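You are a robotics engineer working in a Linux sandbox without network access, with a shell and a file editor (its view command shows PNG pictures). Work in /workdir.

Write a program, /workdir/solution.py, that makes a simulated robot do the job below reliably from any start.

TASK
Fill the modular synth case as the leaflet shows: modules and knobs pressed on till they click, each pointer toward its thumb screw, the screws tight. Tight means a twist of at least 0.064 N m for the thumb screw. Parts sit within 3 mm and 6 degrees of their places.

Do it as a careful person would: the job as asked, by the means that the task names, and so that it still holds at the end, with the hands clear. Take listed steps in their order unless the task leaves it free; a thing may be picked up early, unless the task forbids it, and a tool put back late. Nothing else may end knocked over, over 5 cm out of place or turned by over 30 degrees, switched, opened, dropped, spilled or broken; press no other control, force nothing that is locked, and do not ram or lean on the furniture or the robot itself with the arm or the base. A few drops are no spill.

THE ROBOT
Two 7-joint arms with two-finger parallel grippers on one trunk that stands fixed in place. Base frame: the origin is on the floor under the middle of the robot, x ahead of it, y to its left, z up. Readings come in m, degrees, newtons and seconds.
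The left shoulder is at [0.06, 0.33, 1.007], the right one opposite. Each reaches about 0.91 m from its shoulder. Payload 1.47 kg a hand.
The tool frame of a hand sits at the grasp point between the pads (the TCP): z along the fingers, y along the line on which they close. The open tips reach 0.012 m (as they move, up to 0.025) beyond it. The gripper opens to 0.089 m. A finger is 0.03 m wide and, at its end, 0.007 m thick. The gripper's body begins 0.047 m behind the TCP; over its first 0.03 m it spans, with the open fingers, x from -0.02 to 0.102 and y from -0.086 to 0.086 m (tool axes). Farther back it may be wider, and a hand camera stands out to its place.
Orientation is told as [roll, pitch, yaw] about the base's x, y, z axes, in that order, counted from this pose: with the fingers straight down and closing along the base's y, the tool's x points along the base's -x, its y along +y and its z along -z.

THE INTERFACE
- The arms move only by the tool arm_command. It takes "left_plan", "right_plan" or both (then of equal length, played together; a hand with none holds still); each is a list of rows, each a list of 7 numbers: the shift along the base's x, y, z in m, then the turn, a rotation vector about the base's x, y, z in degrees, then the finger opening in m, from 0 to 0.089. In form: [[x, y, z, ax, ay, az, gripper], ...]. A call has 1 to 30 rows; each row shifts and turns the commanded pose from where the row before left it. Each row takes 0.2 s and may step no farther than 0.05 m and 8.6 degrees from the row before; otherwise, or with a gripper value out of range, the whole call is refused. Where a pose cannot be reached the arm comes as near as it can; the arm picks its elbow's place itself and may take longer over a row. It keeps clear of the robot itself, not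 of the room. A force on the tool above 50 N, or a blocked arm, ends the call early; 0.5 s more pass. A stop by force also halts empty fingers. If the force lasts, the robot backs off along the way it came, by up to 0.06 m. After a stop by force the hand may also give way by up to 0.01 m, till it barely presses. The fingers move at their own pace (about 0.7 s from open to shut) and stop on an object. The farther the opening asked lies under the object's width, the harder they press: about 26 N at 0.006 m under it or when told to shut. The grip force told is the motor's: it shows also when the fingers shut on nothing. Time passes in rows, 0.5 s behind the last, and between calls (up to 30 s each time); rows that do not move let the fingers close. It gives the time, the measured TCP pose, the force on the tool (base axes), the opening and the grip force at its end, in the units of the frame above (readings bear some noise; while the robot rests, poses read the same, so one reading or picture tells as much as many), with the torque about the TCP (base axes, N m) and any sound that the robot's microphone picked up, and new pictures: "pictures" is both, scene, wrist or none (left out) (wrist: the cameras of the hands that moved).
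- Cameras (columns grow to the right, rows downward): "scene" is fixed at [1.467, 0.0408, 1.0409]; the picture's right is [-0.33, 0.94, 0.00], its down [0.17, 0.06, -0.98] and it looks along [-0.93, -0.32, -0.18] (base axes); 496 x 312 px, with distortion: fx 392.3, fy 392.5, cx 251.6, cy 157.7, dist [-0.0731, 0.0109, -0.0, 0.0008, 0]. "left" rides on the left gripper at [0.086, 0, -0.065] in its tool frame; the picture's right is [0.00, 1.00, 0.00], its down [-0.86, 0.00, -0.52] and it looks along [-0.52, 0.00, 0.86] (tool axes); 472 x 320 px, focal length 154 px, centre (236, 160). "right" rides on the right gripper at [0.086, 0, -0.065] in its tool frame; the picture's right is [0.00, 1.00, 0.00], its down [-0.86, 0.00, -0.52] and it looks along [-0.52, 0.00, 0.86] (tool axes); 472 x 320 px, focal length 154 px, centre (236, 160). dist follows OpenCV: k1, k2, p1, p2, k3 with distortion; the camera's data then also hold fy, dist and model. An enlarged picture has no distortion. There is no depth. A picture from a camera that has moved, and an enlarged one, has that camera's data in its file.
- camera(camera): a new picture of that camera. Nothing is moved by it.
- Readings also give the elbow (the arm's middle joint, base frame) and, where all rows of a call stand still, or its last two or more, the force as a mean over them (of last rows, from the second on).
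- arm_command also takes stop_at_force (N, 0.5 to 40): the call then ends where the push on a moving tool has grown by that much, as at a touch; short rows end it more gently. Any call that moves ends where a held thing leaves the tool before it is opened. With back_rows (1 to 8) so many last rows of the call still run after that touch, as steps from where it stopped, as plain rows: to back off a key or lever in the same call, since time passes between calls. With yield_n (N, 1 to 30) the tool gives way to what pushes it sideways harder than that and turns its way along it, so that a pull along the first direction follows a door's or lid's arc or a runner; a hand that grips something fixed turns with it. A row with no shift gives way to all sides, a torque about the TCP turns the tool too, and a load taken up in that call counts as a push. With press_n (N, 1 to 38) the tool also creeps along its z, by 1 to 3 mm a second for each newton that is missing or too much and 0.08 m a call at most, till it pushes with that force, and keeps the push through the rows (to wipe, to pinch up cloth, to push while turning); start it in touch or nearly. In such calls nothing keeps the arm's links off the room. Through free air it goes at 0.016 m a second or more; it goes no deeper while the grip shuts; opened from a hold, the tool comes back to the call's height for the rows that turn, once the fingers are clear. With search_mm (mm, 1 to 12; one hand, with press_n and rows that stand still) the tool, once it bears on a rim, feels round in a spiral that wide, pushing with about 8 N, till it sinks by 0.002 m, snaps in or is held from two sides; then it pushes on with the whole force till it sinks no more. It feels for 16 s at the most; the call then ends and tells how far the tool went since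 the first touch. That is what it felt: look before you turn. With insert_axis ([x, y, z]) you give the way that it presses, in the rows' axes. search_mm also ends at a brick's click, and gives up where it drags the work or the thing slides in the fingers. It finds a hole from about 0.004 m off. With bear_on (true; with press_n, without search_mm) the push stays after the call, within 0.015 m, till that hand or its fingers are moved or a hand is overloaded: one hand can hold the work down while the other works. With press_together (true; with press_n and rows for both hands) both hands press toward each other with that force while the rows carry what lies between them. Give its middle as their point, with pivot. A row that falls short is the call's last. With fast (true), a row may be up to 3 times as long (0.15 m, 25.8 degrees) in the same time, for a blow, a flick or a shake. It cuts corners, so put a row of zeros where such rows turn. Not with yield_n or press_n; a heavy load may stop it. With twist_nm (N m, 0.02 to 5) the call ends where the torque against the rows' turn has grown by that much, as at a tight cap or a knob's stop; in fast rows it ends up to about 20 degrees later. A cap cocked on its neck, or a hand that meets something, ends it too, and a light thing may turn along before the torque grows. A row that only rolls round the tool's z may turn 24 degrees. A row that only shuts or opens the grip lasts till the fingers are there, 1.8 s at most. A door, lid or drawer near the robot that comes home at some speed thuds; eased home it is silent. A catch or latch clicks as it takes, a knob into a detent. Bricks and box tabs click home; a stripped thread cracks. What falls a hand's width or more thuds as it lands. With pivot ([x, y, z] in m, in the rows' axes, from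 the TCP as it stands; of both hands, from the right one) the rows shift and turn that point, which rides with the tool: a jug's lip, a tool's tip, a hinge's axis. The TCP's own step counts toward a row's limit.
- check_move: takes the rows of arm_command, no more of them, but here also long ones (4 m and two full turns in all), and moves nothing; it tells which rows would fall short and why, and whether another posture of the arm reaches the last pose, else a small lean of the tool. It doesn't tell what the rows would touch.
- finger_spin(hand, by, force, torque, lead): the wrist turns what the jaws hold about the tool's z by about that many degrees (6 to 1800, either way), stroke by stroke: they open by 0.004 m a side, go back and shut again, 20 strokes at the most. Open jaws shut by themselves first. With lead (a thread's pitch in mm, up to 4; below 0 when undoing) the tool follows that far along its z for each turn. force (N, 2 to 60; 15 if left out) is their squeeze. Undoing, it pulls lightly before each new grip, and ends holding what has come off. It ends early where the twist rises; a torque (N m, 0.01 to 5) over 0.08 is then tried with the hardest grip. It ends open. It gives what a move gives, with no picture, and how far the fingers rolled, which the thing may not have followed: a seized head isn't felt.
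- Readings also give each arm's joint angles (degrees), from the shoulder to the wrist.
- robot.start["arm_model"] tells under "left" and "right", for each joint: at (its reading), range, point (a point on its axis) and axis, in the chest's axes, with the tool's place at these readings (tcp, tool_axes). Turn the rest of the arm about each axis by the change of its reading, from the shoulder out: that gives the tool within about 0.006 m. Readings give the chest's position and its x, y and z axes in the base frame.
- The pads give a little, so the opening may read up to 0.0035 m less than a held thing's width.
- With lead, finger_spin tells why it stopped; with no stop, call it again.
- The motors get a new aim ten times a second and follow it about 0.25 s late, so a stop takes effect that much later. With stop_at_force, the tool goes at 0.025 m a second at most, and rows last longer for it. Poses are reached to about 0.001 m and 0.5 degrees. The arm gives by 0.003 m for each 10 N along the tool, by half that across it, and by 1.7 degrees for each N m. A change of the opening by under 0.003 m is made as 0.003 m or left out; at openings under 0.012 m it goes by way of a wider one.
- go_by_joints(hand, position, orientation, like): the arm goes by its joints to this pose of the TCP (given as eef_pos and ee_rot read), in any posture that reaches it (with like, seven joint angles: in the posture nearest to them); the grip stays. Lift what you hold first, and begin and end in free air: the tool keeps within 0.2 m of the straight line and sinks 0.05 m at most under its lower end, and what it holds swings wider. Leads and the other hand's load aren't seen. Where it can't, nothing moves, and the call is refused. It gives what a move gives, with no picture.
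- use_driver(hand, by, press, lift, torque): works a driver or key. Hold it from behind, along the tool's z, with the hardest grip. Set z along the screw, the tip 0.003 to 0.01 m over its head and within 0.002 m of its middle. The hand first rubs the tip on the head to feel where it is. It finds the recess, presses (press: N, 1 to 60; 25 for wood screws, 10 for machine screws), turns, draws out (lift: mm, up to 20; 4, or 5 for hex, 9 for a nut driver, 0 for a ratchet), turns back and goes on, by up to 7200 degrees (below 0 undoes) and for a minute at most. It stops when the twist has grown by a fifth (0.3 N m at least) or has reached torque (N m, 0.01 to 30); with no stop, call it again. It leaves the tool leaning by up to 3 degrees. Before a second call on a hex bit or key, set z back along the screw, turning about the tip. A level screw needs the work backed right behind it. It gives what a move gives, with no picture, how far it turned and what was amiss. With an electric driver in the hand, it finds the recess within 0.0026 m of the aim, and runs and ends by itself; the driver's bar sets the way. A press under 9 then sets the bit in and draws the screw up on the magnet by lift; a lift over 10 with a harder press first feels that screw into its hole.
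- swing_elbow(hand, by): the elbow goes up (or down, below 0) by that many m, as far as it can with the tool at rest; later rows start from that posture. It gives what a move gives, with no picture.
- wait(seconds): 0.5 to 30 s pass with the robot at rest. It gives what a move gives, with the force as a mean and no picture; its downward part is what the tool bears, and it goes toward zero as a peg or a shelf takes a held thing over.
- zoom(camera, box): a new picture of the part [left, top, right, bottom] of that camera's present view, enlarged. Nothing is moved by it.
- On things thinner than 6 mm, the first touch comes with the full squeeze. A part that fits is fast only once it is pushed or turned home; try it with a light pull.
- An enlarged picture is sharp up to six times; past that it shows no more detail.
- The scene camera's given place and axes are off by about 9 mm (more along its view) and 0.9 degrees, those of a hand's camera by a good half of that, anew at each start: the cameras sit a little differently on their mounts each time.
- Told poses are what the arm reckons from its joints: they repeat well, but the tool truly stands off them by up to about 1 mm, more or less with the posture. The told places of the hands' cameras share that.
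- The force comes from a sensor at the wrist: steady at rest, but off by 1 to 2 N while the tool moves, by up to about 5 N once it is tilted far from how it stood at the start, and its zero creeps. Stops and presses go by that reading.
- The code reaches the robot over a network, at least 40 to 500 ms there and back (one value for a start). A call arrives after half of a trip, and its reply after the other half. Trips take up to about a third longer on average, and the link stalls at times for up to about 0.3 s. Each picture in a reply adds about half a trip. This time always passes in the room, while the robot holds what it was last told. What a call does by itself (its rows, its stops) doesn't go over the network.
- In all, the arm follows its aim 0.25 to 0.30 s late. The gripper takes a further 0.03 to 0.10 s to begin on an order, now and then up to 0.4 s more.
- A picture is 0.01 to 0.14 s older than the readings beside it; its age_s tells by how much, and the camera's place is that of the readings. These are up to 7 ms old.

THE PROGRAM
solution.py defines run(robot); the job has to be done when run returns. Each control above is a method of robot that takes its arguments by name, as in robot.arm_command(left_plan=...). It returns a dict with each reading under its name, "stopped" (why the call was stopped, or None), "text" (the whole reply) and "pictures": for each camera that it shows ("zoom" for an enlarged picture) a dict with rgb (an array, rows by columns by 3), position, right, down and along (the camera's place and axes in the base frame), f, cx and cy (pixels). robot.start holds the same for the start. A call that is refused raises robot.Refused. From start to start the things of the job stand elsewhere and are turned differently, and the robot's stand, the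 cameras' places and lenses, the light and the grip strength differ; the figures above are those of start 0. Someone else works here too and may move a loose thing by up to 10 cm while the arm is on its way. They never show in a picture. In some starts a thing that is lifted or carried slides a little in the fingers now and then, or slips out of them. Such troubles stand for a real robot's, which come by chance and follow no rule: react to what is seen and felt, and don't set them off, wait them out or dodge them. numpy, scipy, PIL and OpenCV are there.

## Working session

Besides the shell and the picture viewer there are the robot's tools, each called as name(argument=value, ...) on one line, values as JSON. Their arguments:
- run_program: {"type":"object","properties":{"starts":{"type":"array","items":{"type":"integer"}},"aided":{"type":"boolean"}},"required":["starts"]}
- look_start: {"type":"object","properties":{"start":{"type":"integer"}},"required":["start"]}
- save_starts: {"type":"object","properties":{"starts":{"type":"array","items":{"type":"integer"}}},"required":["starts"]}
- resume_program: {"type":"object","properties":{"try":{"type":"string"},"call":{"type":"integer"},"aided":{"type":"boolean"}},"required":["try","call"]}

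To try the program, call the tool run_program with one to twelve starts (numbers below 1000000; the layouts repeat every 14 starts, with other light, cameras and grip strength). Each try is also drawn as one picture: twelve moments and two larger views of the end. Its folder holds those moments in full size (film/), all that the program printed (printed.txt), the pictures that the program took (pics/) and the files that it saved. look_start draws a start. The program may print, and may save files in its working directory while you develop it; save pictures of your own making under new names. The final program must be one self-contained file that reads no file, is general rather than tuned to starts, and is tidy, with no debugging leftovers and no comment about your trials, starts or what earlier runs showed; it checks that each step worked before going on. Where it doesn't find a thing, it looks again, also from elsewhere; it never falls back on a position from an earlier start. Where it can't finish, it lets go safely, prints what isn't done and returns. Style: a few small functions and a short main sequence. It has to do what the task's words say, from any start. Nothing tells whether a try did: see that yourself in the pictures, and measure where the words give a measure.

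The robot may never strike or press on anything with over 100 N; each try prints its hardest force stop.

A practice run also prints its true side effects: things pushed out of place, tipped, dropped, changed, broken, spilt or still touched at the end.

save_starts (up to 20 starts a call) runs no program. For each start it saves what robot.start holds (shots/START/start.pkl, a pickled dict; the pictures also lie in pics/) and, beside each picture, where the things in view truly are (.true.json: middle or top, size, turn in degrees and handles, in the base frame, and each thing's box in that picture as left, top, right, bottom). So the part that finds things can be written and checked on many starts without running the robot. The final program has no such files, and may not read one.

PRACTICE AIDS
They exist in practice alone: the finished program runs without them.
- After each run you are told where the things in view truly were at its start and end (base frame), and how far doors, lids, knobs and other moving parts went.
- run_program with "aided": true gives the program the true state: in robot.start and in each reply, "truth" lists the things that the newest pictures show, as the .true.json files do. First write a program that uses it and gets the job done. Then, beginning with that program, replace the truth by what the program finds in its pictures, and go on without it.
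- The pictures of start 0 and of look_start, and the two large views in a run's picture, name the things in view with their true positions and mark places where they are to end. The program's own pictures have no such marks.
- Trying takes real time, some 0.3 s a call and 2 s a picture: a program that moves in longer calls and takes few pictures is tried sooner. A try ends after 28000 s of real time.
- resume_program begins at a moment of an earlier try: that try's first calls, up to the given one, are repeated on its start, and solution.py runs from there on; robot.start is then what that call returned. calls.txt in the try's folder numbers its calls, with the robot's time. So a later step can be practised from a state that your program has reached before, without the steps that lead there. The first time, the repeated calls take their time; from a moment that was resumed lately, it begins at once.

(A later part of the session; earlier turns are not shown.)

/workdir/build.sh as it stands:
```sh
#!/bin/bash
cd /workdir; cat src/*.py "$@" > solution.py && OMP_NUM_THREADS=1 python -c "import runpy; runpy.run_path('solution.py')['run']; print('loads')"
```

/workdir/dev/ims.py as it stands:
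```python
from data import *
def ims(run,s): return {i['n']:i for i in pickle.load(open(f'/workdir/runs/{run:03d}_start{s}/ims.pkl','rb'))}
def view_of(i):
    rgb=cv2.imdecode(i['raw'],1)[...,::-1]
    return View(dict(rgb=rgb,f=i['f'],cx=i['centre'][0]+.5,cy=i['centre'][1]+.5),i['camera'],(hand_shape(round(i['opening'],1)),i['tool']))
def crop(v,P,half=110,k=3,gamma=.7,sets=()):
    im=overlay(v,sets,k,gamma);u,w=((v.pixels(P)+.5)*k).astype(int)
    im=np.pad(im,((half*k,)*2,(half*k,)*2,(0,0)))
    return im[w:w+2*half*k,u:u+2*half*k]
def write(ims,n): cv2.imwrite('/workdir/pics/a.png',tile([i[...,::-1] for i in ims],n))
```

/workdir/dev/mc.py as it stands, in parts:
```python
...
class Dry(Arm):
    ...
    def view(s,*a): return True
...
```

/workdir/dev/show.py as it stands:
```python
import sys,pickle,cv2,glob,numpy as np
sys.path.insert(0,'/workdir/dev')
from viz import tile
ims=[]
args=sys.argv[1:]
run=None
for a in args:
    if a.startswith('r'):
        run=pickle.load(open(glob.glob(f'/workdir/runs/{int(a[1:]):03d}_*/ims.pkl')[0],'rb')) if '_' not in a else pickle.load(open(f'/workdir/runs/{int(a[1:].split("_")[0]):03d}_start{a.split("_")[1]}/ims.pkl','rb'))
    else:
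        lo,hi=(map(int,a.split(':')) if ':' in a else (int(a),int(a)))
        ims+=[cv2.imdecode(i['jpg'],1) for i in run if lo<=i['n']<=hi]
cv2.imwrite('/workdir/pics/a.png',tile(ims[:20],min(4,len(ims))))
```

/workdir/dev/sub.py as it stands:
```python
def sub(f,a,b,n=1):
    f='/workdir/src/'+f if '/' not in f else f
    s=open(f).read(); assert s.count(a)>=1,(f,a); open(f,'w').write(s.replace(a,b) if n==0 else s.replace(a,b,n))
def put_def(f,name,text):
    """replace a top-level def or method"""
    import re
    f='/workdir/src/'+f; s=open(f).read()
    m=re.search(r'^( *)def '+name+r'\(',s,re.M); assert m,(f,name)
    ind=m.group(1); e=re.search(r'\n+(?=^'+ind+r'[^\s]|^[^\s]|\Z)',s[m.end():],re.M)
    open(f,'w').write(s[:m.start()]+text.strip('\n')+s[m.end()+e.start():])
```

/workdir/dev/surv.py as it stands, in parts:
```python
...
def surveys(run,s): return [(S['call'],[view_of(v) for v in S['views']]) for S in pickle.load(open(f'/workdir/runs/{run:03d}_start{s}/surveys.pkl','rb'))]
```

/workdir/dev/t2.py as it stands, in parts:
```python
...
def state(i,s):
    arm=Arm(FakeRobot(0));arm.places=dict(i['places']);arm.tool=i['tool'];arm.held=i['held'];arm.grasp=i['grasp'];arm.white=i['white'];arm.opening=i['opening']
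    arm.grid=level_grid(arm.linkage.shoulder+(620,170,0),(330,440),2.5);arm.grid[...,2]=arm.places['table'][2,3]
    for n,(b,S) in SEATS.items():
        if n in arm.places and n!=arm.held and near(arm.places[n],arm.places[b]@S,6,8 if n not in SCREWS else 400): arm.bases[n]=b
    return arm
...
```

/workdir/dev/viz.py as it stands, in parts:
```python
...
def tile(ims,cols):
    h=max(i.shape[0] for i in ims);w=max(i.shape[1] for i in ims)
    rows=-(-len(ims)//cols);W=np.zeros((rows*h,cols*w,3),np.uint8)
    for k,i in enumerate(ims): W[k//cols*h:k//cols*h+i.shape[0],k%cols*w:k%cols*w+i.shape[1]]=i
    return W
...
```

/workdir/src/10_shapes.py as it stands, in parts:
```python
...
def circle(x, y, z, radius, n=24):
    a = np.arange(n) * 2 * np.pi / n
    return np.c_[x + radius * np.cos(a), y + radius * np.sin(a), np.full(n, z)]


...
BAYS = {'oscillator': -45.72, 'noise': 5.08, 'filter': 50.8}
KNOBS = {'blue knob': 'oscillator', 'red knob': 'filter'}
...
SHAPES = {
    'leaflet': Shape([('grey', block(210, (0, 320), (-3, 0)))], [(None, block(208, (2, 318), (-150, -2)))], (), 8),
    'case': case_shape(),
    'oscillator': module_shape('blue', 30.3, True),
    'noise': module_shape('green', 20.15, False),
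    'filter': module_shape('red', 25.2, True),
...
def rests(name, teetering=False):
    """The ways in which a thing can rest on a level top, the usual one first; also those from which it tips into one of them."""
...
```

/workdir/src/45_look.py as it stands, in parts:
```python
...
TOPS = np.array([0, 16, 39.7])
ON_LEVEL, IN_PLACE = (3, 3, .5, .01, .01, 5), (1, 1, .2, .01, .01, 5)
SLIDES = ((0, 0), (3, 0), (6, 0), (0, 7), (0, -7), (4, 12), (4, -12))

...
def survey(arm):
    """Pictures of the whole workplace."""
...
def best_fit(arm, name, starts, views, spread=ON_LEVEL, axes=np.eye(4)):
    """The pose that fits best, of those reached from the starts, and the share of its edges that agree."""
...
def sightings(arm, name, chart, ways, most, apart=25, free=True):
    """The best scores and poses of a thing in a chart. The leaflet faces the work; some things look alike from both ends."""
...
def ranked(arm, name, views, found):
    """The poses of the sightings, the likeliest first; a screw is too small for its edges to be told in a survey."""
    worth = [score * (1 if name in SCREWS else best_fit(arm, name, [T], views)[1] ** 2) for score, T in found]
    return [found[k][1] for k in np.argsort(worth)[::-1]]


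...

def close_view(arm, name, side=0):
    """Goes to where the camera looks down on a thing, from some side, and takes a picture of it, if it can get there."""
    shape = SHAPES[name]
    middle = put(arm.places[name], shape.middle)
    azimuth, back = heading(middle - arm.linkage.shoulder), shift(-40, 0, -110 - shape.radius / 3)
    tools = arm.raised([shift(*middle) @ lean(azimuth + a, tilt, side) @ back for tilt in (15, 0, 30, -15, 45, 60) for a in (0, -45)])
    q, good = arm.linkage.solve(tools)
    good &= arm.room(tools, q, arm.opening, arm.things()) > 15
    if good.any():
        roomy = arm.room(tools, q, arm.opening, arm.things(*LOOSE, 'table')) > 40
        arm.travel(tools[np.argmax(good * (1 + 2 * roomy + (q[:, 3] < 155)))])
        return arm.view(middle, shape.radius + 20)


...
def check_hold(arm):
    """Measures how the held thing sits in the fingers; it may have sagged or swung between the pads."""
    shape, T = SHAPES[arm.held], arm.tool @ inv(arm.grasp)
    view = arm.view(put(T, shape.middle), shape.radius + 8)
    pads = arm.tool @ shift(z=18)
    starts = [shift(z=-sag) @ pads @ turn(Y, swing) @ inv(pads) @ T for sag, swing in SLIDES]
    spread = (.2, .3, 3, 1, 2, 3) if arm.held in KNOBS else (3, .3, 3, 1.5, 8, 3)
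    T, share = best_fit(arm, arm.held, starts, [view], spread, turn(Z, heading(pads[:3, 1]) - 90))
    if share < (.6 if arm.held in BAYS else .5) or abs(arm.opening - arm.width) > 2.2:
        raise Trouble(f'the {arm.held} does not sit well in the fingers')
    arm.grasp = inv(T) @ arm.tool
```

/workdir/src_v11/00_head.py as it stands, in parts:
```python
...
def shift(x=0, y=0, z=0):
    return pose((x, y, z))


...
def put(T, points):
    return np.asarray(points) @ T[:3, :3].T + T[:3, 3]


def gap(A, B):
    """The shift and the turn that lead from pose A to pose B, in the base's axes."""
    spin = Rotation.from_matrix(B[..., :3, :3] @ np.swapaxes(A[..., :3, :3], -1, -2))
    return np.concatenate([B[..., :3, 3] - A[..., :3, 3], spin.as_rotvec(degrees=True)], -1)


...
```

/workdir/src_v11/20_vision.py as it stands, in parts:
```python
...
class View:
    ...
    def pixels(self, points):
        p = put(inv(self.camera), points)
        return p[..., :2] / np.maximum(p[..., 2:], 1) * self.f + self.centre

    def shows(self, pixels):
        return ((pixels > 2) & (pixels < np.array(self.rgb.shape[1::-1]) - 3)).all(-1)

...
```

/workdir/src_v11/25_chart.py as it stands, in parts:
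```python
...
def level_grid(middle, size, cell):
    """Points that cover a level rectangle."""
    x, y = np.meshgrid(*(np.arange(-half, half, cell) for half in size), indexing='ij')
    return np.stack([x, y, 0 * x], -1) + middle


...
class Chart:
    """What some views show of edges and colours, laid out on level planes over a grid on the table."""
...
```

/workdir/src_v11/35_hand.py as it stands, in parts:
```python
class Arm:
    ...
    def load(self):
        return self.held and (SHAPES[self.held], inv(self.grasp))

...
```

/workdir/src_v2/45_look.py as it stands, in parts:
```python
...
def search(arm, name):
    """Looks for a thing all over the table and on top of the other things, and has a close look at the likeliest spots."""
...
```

View /workdir/pics/a.png

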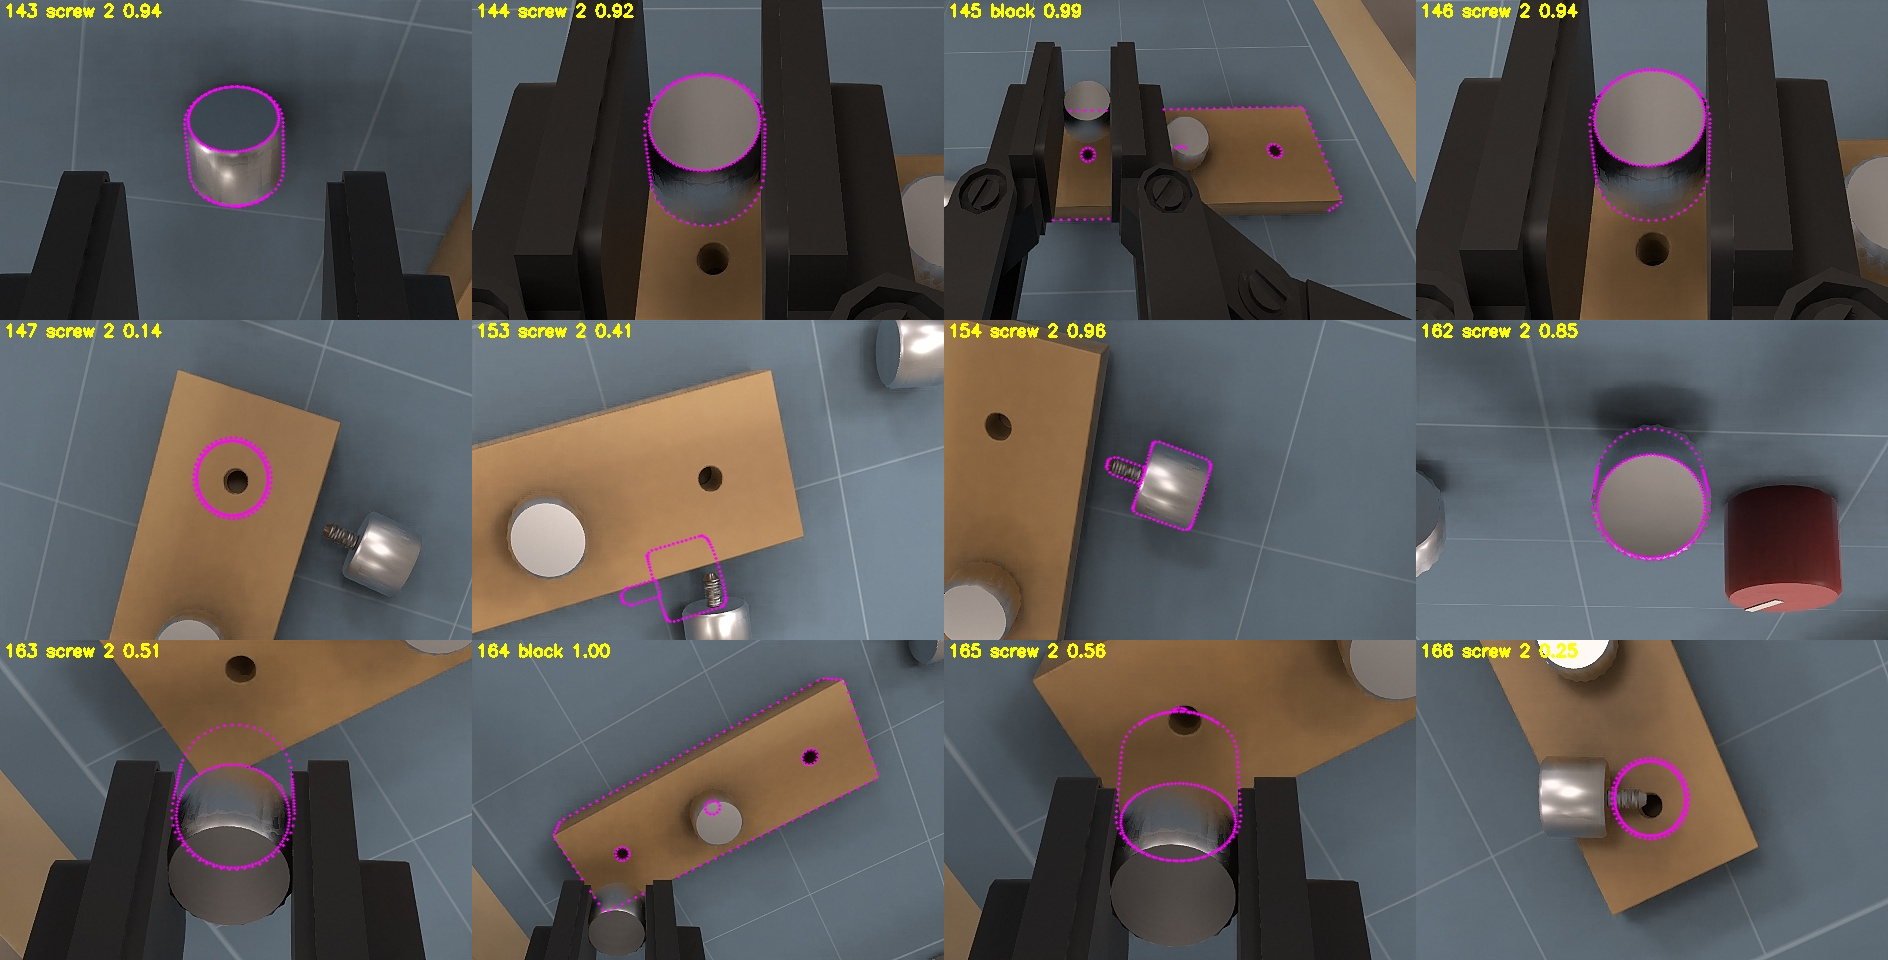

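```bash
cd /workdir; cat dev/surv.py | head -40; python - <<'E'
import re,glob,collections,numpy as np
H=collections.defaultdict(list)
for f in glob.glob('runs/0[34]*/trace.txt'):
    for l in open(f):
        m=re.search(r'fit (\d+) (screw \d|\w+ knob|oscillator|noise|filter) held ([\d.]+) .* d \[(.*)\]',l)
        if m:
            k='screw' if 'screw' in m[2] else 'knob' if 'knob' in m[2] else 'mod'
            H[k].append((float(m[3]),f.split('/')[1],m[1],np.array(m[4].split(),float)))
for k,v in H.items():
    s=np.array([a[0] for a in v]);print(k,len(s),np.histogram(s,[0,.4,.5,.55,.6,.65,.7,.75,.8,.9,1.01])[0])
for k in ('screw','knob'):
  for a in sorted(H[k],key=lambda a:a[0]):
    if .45<=a[0]<.68: print(k,a[0],a[1],a[2],a[3])
E
```

```text
from ims import *
import os
def cam_of(j):
    axes=Rotation.from_matrix(np.transpose([j['right'],j['down'],j['along']])).as_matrix()
    return pose(np.multiply(j['position'],1000),axes)
def surv(run,s,first=10,n=9):
    d=f'/workdir/runs/{run:03d}_start{s}/'
    I=ims(run,s);i=I[min(I)];M=inv(i['tool'])@i['camera']
    arm=Arm(FakeRobot(s)) if os.path.exists(f'/workdir/shots/{s}') else Arm(FakeRobot(0))
    M0=arm.mount
    fs=[f for f in sorted(glob.glob(d+'pics/*_zoom.json')) if int(os.path.basename(f).split('_')[0])>=first][:n]
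    views=[]
    for f in fs:
        j=json.load(open(f));tool=cam_of(j)@inv(M0);j['rgb']=cv2.imread(f[:-4]+'png')[...,::-1]
        views.append(View(j,tool@M,(hand_shape(88),tool)))
    arm.mount=M;arm.white=i['white'];arm.places=dict(i['places'])
    arm.grid=level_grid(arm.linkage.shoulder+(620,170,0),(330,440),2.5);arm.grid[...,2]=arm.places['table'][2,3]
    return arm,views
if __name__=='__main__':
    arm,views=surv(int(sys.argv[1]),int(sys.argv[2]),int(sys.argv[3]),int(sys.argv[4]))
    write([v.rgb.astype(np.uint8) for v in views],3)
def survey_calls(run,s):
    """call numbers of the first survey's zooms"""
    z=[int(l.split()[0]) for l in open(f'/workdir/runs/{run:03d}_start{s}/calls.txt') if 'zoom' in l]
    return z[3:12]
def first_survey(run,s):
    arm,views=surv(run,s,0,12)
    return arm,views[3:]
def surveys(run,s): return [(S['call'],[view_of(v) for v in S['views']]) for S in pickle.load(open(f'/workdir/runs/{run:03d}_start{s}/surveys.pkl','rb'))]
mod 1107 [  1   3   0   2   2   1   5  25 556 512]
screw 1572 [  0   0   1   4   5   2   7   9 675 869]
knob 562 [  3   3   2   2   1   4  11  11 104 421]
screw 0.51 049_start810 163 [-1.  -1.  -5.9 -4.7  3.2 -1.1]
screw 0.55 033_start202 123 [-2.2 -1.2  0.5 -3.4  5.9 -0. ]
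screw 0.55 034_start307 157 [ -0.3  -0.2  -0.7   7.1 -12.3   0.1]
screw 0.56 049_start810 165 [  2.2   4.1  -1.4  20.1 -10.3   0.3]
screw 0.58 044_start608 141 [-1.7  0.  -1.3 -0.  -9.2  0.5]
screw 0.6 049_start807 135 [ -0.1   0.1  -0.6   7.  -11.7  -1. ]
screw 0.61 043_start526 134 [-1.  -0.4 -0.4  4.6 -7.5 -0.6]
screw 0.62 048_start720 166 [ -0.3   0.1  -0.9   0.3 -15.9  -0.1]
screw 0.63 042_start517 132 [ 0.1  0.1  0.4  5.7 -9.9 -0.3]
screw 0.63 046_start706 122 [ -0.4  -0.1  -0.5   6.1 -10.8  -0.6]
screw 0.67 042_start516 130 [-0.8 -0.4 -0.9  5.9 -9.8 -0.3]
knob 0.45 034_start311 179 [ 0.   0.  -3.3  0.2  0.1  0.3]
knob 0.49 049_start807 178 [ 0.1  0.1 -0.4  7.1 -1.7  1. ]
knob 0.5 043_start529 207 [-0.  -0.1 -2.8 -0.   0.6  0.1]
knob 0.51 048_start724 290 [ -0.1  -1.4  -3.6 -12.   -0.    0.2]
knob 0.55 042_start511 177 [ 0.1 -0.1 -0.1 -4.4 -6.5  0.4]
knob 0.56 042_start511 179 [-0.2  0.2 -3.9  7.   9.9 -0.1]
knob 0.64 043_start529 193 [-0.1 -0.3 -2.2 -1.1 -0.  -0.3]
knob 0.66 044_start604 261 [-0.   1.5 -4.5 11.4  0.   0.7]
knob 0.66 044_start604 283 [-0.9  0.6  0.1  5.6 10.  -0.3]
```

```bash
cd /workdir; python dev/show.py r33_202 122:123 r34_307 156:157 r49_807 134:135 r42_517 131:132 r46_706 121:122 r43_526 133:134 r49_807 177:178 r48_720 165:166;  for a in "34 307" "49 807" "42 517"; do set -- $a; grep -B6 -A8 -E "screw . held 0\.(5|6)" runs/0$1_start$2/trace.txt | grep -v SWING | cut -c1-150 | grep -E "plan|held|TROUBLE"; echo; done
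```

```text
[400 t662] plan screw 3 w16 c0.89 t0@146 > t0@0 table [527.8 -61.7 758.5] False 45.2s
[414 t712]   fit 157 screw 3 held 0.55 [528.  -60.9 761.4] d [ -0.3  -0.2  -0.7   7.1 -12.3   0.1]
[425 t727] plan screw 3 w16 c0.35 t10@-150 > t75@-90 block [ 489.8 -255.6  770. ] True 0.5s

[302 t603] plan screw 2 w16 c1.00 t0@66 > t0@0 table [ 577.  -149.1  756.8] False 132.0s
[321 t668]   fit 135 screw 2 held 0.60 [ 573.5 -151.6  761.1] d [ -0.1   0.1  -0.6   7.  -11.7  -1. ]
[333 t686] plan screw 2 w16 c0.35 t10@-148 > t75@-90 block [ 523.7 -354.7  769.5] True 2.5s

[288 t510] plan screw 2 w16 c0.89 t0@-41 > t0@0 table [527.7 -61.7 759.4] False 50.2s
[300 t555]   fit 132 screw 2 held 0.63 [528.4 -61.  764. ] d [ 0.1  0.1  0.4  5.7 -9.9 -0.3]
[310 t570] plan screw 2 w16 c0.35 t10@-150 > t75@-90 block [ 525.3 -254.2  770.4] True 3.4s
```

View /workdir/pics/a.png

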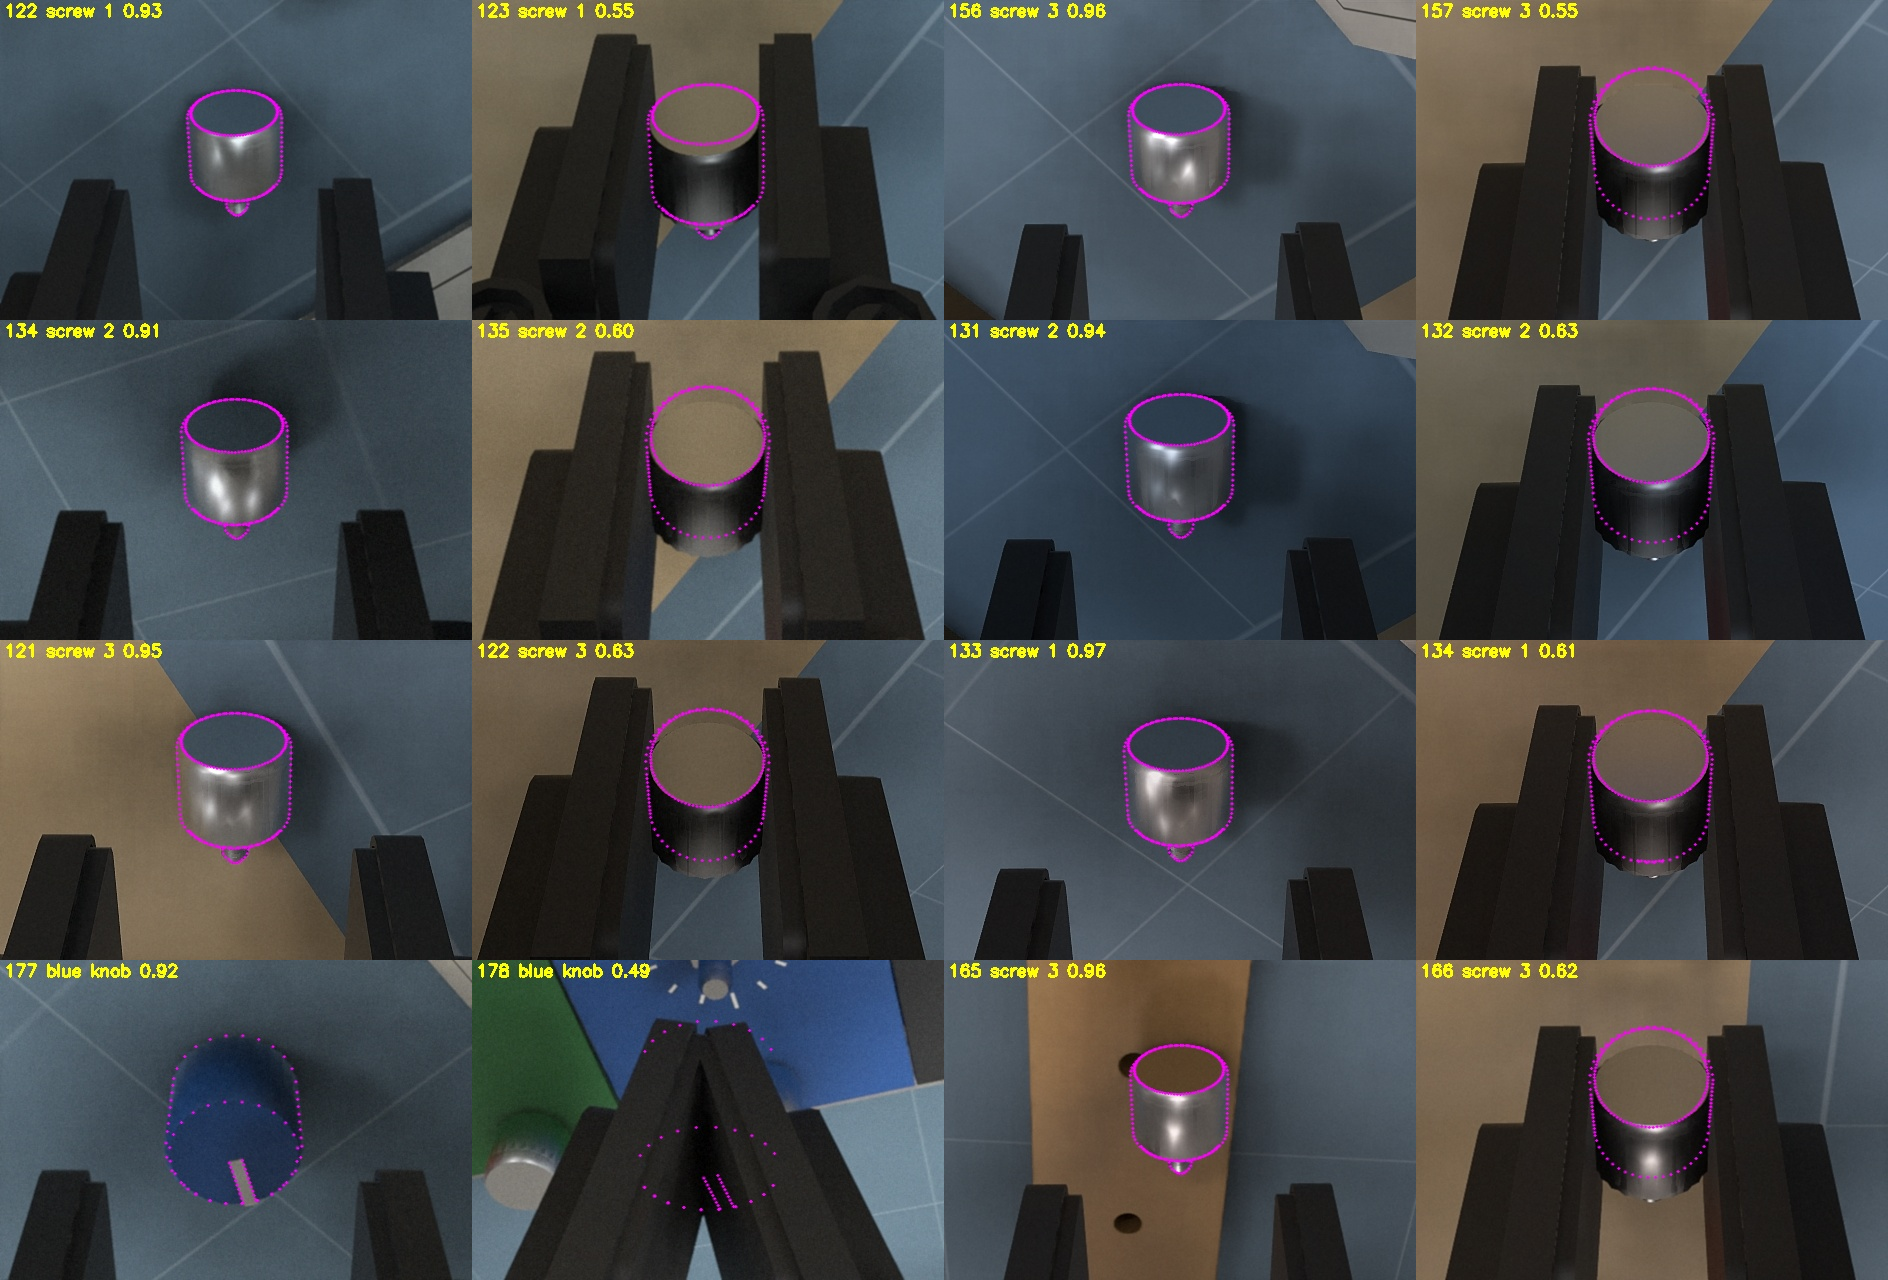

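```bash
cd /workdir/dev; cat > t60.py <<'E'
from t2 import *
import re
for f in sorted(glob.glob('/workdir/runs/0[34]*/ims.pkl')):
    run,s=map(int,re.findall(r'runs/(\d+)_start(\d+)',f)[0])
    if run<33: continue
    for i in pickle.load(open(f,'rb')):
        if i['held']==i['name'] and i['share']<.78 and i['opening']>5 and i['name'] not in BAYS:
            arm=state(i,0);v=view_of(i);T=i['starts'][0]
            out=[]
            for extra in ([],[shift(z=3)@T],[shift(z=3)@T,shift(z=7)@T]):
                P,sh=best_fit(arm,i['name'],i['starts']+extra,[v],*i['args']);out.append(round(sh,2))
            m=shift(*SHAPES[i['name']].middle)
            print(run,s,i['n'],i['name'],round(i['share'],2),out,gap(T@m,P@m).round(1))
E
OMP_NUM_THREADS=1 python t60.py
```

```text
33 201 175 blue knob 0.23 [np.float32(0.25), np.float32(0.25), np.float32(0.25)] [-0.1  0.   0.5  0.1 -0.  -0.1]
33 202 123 screw 1 0.55 [np.float32(0.58), np.float32(0.85), np.float32(0.85)] [-0.8 -0.5  2.3 -0.1  0.1  0.4]
33 209 227 blue knob 0.73 [np.float32(0.75), np.float32(0.75), np.float32(0.75)] [-0.   0.   0.6  0.4  0.1  1.4]
33 209 229 blue knob 0.76 [np.float32(0.76), np.float32(0.76), np.float32(0.76)] [ 0.   0.  -0.   0.  -0.1  0.2]
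34 303 142 screw 3 0.77 [np.float32(0.8), np.float32(0.83), np.float32(0.83)] [-0.1  0.2  2.6 -0.6 -0.2  0.1]
34 307 157 screw 3 0.55 [np.float32(0.58), np.float32(0.8), np.float32(0.8)] [-0.8 -0.5  3.1 -0.1  0.1  0. ]
34 308 131 screw 2 0.69 [np.float32(0.72), np.float32(0.83), np.float32(0.83)] [-0.7 -0.3  2.4  0.3 -0.4  0.3]
34 311 179 blue knob 0.45 [np.float32(0.46), np.float32(0.46), np.float32(0.46)] [-0.  -0.   0.2  0.2  0.1 -0. ]
42 511 177 red knob 0.55 [np.float32(0.53), np.float32(0.54), np.float32(0.54)] [-0.1 -0.1  2.4  0.4  0.7 -0.6]
42 511 179 red knob 0.56 [np.float32(0.55), np.float32(0.55), np.float32(0.55)] [-0.2  0.2 -3.9  7.  10.  -0.1]
42 511 203 red knob 0.71 [np.float32(0.71), np.float32(0.71), np.float32(0.71)] [-0.2  0.8 -0.2  6.4  0.2  0.8]
42 511 209 red knob 0.73 [np.float32(0.73), np.float32(0.88), np.float32(0.88)] [-0.2 -0.1  3.8 -0.6  0.7 -0.4]
42 511 215 red knob 0.73 [np.float32(0.75), np.float32(0.83), np.float32(0.85)] [-0.1  0.   4.4 -0.4  0.9  0.9]
42 516 130 screw 2 0.67 [np.float32(0.66), np.float32(0.86), np.float32(0.86)] [-1.  -0.6  2.2 -0.3  0.2  0.1]
42 517 132 screw 2 0.63 [np.float32(0.65), np.float32(0.91), np.float32(0.91)] [-0.5 -0.3  3.1  0.  -0.4  0.2]
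42 517 176 blue knob 0.72 [np.float32(0.72), np.float32(0.72), np.float32(0.72)] [ 0.1  0.1  2.3  0.3 -0.2 -0.2]
42 517 178 blue knob 0.72 [np.float32(0.66), np.float32(0.66), np.float32(0.66)] [ 0.   0.  -0.   0.1 -0.  -0.4]
43 519 125 screw 1 0.72 [np.float32(0.72), np.float32(0.86), np.float32(0.86)] [-0.3  0.4  2.3 -0.   0.2  0.5]
43 521 140 screw 3 0.76 [np.float32(0.76), np.float32(0.76), np.float32(0.76)] [-0.4 -0.5  1.  -0.1 -0.  -0.3]
43 522 219 red knob 0.74 [np.float32(0.72), np.float32(0.72), np.float32(0.72)] [-0.1 -0.2 -0.7  1.4 -1.4  1.4]
43 525 223 red knob 0.7 [np.float32(0.72), np.float32(0.72), np.float32(0.72)] [ 0.1  0.4 -1.  -1.8  0.2 -0.6]
43 525 229 red knob 0.75 [np.float32(0.78), np.float32(0.78), np.float32(0.78)] [-0.  -0.7 -1.3 -3.9  0.4  0.4]
43 526 134 screw 1 0.61 [np.float32(0.63), np.float32(0.9), np.float32(0.9)] [-0.1 -0.1  3.1  0.1  0.3  0.3]
43 526 213 blue knob 0.74 [np.float32(0.75), np.float32(0.75), np.float32(0.75)] [ 0.1  0.   1.1 -1.2 -0.6 -0.3]
43 526 233 red knob 0.7 [np.float32(0.74), np.float32(0.74), np.float32(0.74)] [-0.   0.3  0.9 -2.8 -0.3  1.1]
43 529 193 blue knob 0.64 [np.float32(0.67), np.float32(0.67), np.float32(0.67)] [ -0.2  -1.2   0.6 -11.7   0.   -0.2]
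43 529 207 red knob 0.5 [np.float32(0.49), np.float32(0.49), np.float32(0.49)] [-0.2  0.2 -3.3  0.9 11.7 -0.3]
43 529 209 red knob 0.75 [np.float32(0.72), np.float32(0.72), np.float32(0.72)] [ 0.   0.1 -8.1 -0.  -0.6 -0.8]
43 530 154 screw 3 0.71 [np.float32(0.71), np.float32(0.94), np.float32(0.94)] [ 0.  -0.1  2.8  0.2  0.3  0.5]
44 604 235 red knob 0.77 [np.float32(0.76), np.float32(0.76), np.float32(0.76)] [-0.1 -0.1 -0.9  2.6  0.1  0.2]
44 604 261 red knob 0.66 [np.float32(0.66), np.float32(0.66), np.float32(0.66)] [-0.   1.5 -4.5 11.5  0.   0.7]
44 604 283 red knob 0.66 [np.float32(0.67), np.float32(0.67), np.float32(0.67)] [-0.6  0.5 -1.   3.6  6.  -0. ]
44 608 141 screw 2 0.58 [np.float32(0.61), np.float32(0.79), np.float32(0.79)] [-0.6 -0.   2.4  0.2  0.1  0.4]
44 608 159 screw 3 0.78 [np.float32(0.77), np.float32(0.77), np.float32(0.77)] [ 0.8  0.   2.6 -0.1 -0.4  0.1]
44 608 221 red knob 0.76 [np.float32(0.67), np.float32(0.77), np.float32(0.77)] [-0.2  0.3  1.7 -2.1 -1.   0.2]
45 617 135 screw 2 0.76 [np.float32(0.76), np.float32(0.83), np.float32(0.83)] [-0.2 -2.6  0.1  2.6 -0.7  0.9]
45 620 250 red knob 0.42 [np.float32(0.43), np.float32(0.43), np.float32(0.43)] [-0.2 -0.1  6.4 -0.3 -0.2 -0.5]
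45 620 254 red knob 0.7 [np.float32(0.69), np.float32(0.69), np.float32(0.69)] [-0.1  0.2 -1.5  0.7  0.1  0.8]
45 621 163 screw 1 0.76 [np.float32(0.76), np.float32(0.92), np.float32(0.92)] [-0.2 -0.   2.3 -6.   2.5 -0.5]
45 621 220 blue knob 0.68 [np.float32(0.69), np.float32(0.69), np.float32(0.69)] [-0.1  0.  -1.   0.2  0.2 -0.3]
45 621 222 blue knob 0.68 [np.float32(0.69), np.float32(0.69), np.float32(0.69)] [ 0.1 -0.   0.  -0.1 -0.1 -1. ]
46 704 128 screw 3 0.71 [np.float32(0.74), np.float32(0.96), np.float32(0.96)] [-0.5  0.6  2.6  0.1 -0.3  0.3]
46 706 122 screw 3 0.63 [np.float32(0.65), np.float32(0.89), np.float32(0.89)] [-0.9 -0.5  2.4 -0.1 -0.3  0.1]
47 717 133 screw 3 0.76 [np.float32(0.77), np.float32(0.77), np.float32(0.77)] [-0.1 -0.1  0.8  0.   0.1  0.1]
48 720 166 screw 3 0.62 [np.float32(0.62), np.float32(0.86), np.float32(0.86)] [-1.1  0.   2.9  0.1  0.  -0.1]
48 722 176 blue knob 0.32 [np.float32(0.32), np.float32(0.32), np.float32(0.42)] [ 0.   0.   6.2 -0.1 -0.3 -1.1]
49 802 127 screw 3 0.73 [np.float32(0.76), np.float32(0.81), np.float32(0.81)] [ 0.2 -0.4  2.9 -0.2 -0.2  0.1]
49 807 125 screw 3 0.72 [np.float32(0.72), np.float32(0.9), np.float32(0.9)] [-0.3  0.4  2.7 -0.3 -0.2  0.6]
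49 807 135 screw 2 0.6 [np.float32(0.59), np.float32(0.86), np.float32(0.86)] [-0.7 -0.4  2.5  0.  -0.3  0.2]
49 807 178 blue knob 0.49 [np.float32(0.5), np.float32(0.5), np.float32(0.51)] [-0.  -0.   7.2 -0.2 -0.1  0.3]
49 810 163 screw 2 0.51 [np.float32(0.55), np.float32(0.78), np.float32(0.9)] [-0.7 -1.1  3.6  1.5 -2.1 -0.3]
49 810 165 screw 2 0.56 [np.float32(0.53), np.float32(0.53), np.float32(0.53)] [ 0.7  1.5  0.7  4.8 -1.7 -1.1]
```

```bash
cd /workdir/dev; cat > t61.py <<'E'
from t2 import *
from viz import tile
I=ims(49,808);arm=state(I[137],0);S=surveys(49,808)
print([c for c,_ in S])
P=np.array([839,-293.5,737.])
out=[]
for v in S[1][1]:
    px=v.pixels(P)
    if v.shows(px):
        im=v.rgb.astype(np.uint8).copy();cv2.circle(im,tuple(int(a) for a in px),22,(255,0,255),1);out.append(im[...,::-1])
cv2.imwrite('/workdir/pics/a.png',tile(out,min(3,len(out))))
for _,views in S[1:]:
    found=[]
    for top in TOPS: found+=sightings(arm,'screw 2',Chart(views,arm.grid+top*Z,arm.white),rests('screw 2'),8)
    print([(round(s,2),put(T,SHAPES['screw 2'].middle).round().tolist()) for s,T in sorted(found,key=lambda f:-f[0])[:9]])
E
OMP_NUM_THREADS=1 python t61.py
```

```text
[42, 342, 439, 534, 629]
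[(np.float64(0.2), [955.0, -485.0, 740.0]), (np.float64(0.17), [472.0, -542.0, 740.0]), (np.float64(0.17), [825.0, -252.0, 779.0]), (np.float64(0.16), [717.0, -282.0, 779.0]), (np.float64(0.15), [355.0, 78.0, 740.0]), (np.float64(0.14), [465.0, -567.0, 740.0]), (np.float64(0.14), [405.0, -450.0, 740.0]), (np.float64(0.13), [777.0, -85.0, 779.0]), (np.float64(0.12), [772.0, -227.0, 776.0])]
[(np.float64(0.2), [955.0, -485.0, 740.0]), (np.float64(0.17), [475.0, -532.0, 740.0]), (np.float64(0.17), [717.0, -282.0, 779.0]), (np.float64(0.17), [467.0, -560.0, 740.0]), (np.float64(0.17), [825.0, -247.0, 779.0]), (np.float64(0.15), [355.0, 75.0, 740.0]), (np.float64(0.14), [777.0, -85.0, 779.0]), (np.float64(0.14), [405.0, -450.0, 740.0]), (np.float64(0.13), [442.0, -485.0, 740.0])]
[(np.float64(0.25), [402.0, -442.0, 740.0]), (np.float64(0.17), [825.0, -252.0, 779.0]), (np.float64(0.17), [955.0, -485.0, 740.0]), (np.float64(0.16), [717.0, -285.0, 779.0]), (np.float64(0.16), [470.0, -550.0, 740.0]), (np.float64(0.16), [355.0, 78.0, 740.0]), (np.float64(0.14), [777.0, -85.0, 779.0]), (np.float64(0.12), [477.0, -525.0, 740.0]), (np.float64(0.12), [842.0, -300.0, 740.0])]
[(np.float64(0.18), [955.0, -485.0, 740.0]), (np.float64(0.17), [475.0, -532.0, 740.0]), (np.float64(0.17), [467.0, -557.0, 740.0]), (np.float64(0.16), [715.0, -282.0, 779.0]), (np.float64(0.16), [825.0, -252.0, 779.0]), (np.float64(0.15), [355.0, 75.0, 740.0]), (np.float64(0.15), [400.0, -445.0, 736.0]), (np.float64(0.13), [777.0, -85.0, 779.0]), (np.float64(0.12), [845.0, -295.0, 740.0])]
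```

View /workdir/pics/a.png

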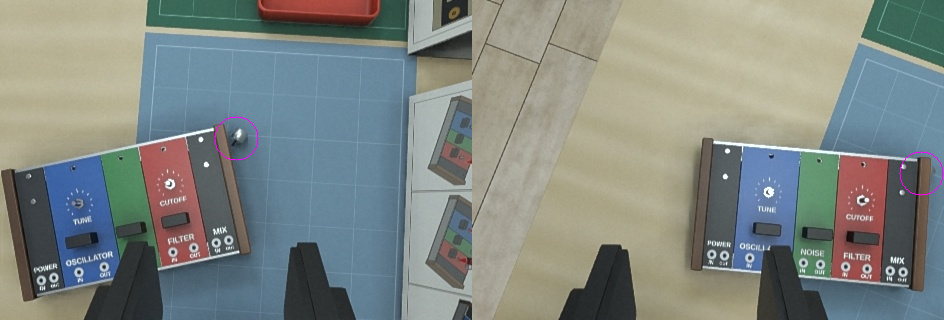

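```bash
cd /workdir; sed -n '416,428p' runs/049_start810/calls.txt | cut -c1-260; grep -E "^\[(41[89]|42[0-9]) " runs/049_start810/trace.txt | cut -c1-330; grep -c "fell off" runs/049*/trace.txt | grep -v ":0"; grep -l "heard: [^N]" runs/049_start810/trace.txt; grep -o "^\[[0-9]* t[0-9]*\].*heard: [^N][^F]*" runs/049_start810/trace.txt | sed 's/\].*heard/] heard/' | head -20
```

```text
416 793.3 s arm_command
417 793.6 s zoom
418 794.1 s zoom
419 795.8 s arm_command
420 798.0 s arm_command
421 799.5 s arm_command
422 800.7 s arm_command
423 802.1 s arm_command
424 803.4 s arm_command
425 805.8 s arm_command
426 807.8 s arm_command
427 809.6 s arm_command
428 811.4 s arm_command
[418 t793]   fit 146 screw 2 held 0.94 [ 560.3 -173.1  771.5] d [ 0.  -0.1 -0.1 -0.1 -0.2  0.9]
[420 t798] let_go q [ 46.  74. -10.  56. -42. 108. 139.]
[421 t800]   * arm_command {'yield_n': 2} | stop:  | heard: None F [-0.3, 0.0, 0.0] T [0.0, 0.01, 0.04] p [0.5625, -0.1554, 0.7688] w 0.0155 q [45.8, 73.7, -10.2, 55.6, -41.5, 107.7, 138.8] {}
[423 t802] locate screw 2 q [ 46.  70. -11.  58. -42. 108. 138.]
runs/049_start810/trace.txt:2
runs/049_start810/trace.txt
[90 t185] heard: snap 
[214 t409] heard: snap 
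[257 t499] heard: snap 
[1092 t2408] heard: snap 
[1141 t2488] heard: snap 
```

```bash
cd /workdir; cp -r src src_v12; cat dev/sub.py; python - <<'E'
import sys; sys.path.insert(0,'dev')
from sub import *
sub('45_look.py',"SLIDES = ((0, 0), (3, 0), (6, 0), (0, 7)","SLIDES = ((0, 0), (3, 0), (6, 0), (-3, 0), (-6, 0), (0, 7)")
sub('45_look.py',"if share < (.6 if arm.held in BAYS else .5) or","if share < (.5 if arm.held in KNOBS else .6) or")
sub('45_look.py',"def close_view(arm, name, side=0):","def close_view(arm, name, side, margin=20):")
sub('45_look.py',"return arm.view(middle, shape.radius + 20)","return arm.view(middle, shape.radius + margin)")
put_def('45_look.py','guesses','''def likeliest(arm, name, views, grid):
    """The poses at which a thing may rest, on the table or on top of the other things, the likeliest first."""
    found = []
    for top in TOPS[:1 if name in ('case', 'block') else 3]:
        found += sightings(arm, name, Chart(views, grid + top * Z, arm.white), rests(name), 8)
    return ranked(arm, name, views, found)


def guesses(arm, name):
    """Where a loose thing may be: at its recorded place, else round about that, else anywhere."""
    yield arm.places[name]
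    around = level_grid(np.r_[arm.places[name][:2, 3], arm.grid[0, 0, 2]], [SHAPES[name].radius + 120] * 2, 2)
    views = list(filter(None, (close_view(arm, name, side, 130) for side in (60, -60))))
    yield from likeliest(arm, name, views, around)[:2]
    yield from likeliest(arm, name, survey(arm), arm.grid)[:5 + arm.failures]
''')
E
grep -n "close_view" src/*.py dev/mc.py dev/trace.py; cat dev/drop3.py; ./build.sh dev/trace.py
```

```text
def sub(f,a,b,n=1):
    f='/workdir/src/'+f if '/' not in f else f
    s=open(f).read(); assert s.count(a)>=1,(f,a); open(f,'w').write(s.replace(a,b) if n==0 else s.replace(a,b,n))
def put_def(f,name,text):
    """replace a top-level def or method"""
    import re
    f='/workdir/src/'+f; s=open(f).read()
    m=re.search(r'^( *)def '+name+r'\(',s,re.M); assert m,(f,name)
    ind=m.group(1); e=re.search(r'\n+(?=^'+ind+r'[^\s]|^[^\s]|\Z)',s[m.end():],re.M)
    open(f,'w').write(s[:m.start()]+text.strip('\n')+s[m.end()+e.start():])
src/45_look.py:131:def close_view(arm, name, side, margin=20):
src/45_look.py:191:    for view in filter(None, (close_view(arm, name, side) for side in (0, 60))):
src/45_look.py:225:    views = list(filter(None, (close_view(arm, name, side, 130) for side in (60, -60))))


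# ---- injected drops
_hover = hover
_D = dict(count={})
def hover(arm, base, seat):
    rng = _D.setdefault('rng', np.random.default_rng(int(_time.time() * 1000) % 2 ** 31))
    name = arm.held
    if name not in BAYS and _D["count"].get(name, 0) < 1 and rng.random() < (.5 if name in SCREWS else 1):
        _D['count'][name] = 1
        goal = arm.places[base] @ seat @ arm.grasp
        path = arm.skimming(*arm.route(goal))
        k = int(len(path) * rng.random())
        arm.move(path[0], pace=20)
        if k > 1: arm.move(*path[1:k])
        arm.asked = arm.opening + 10; arm.follow(*path[k:k + 3]); arm.grip(0)
        _say('DROP', name, k, len(path), arm.tool[:3, 3])
        _S.setdefault('troubles', []).append(f"[{_S['calls']}] DROP {name[:3]}")
        raise Trouble('dropped')
    return _hover(arm, base, seat)
loads
```

```bash
cd /workdir; ./build.sh dev/trace.py dev/drop3.py
```

```text
loads
```

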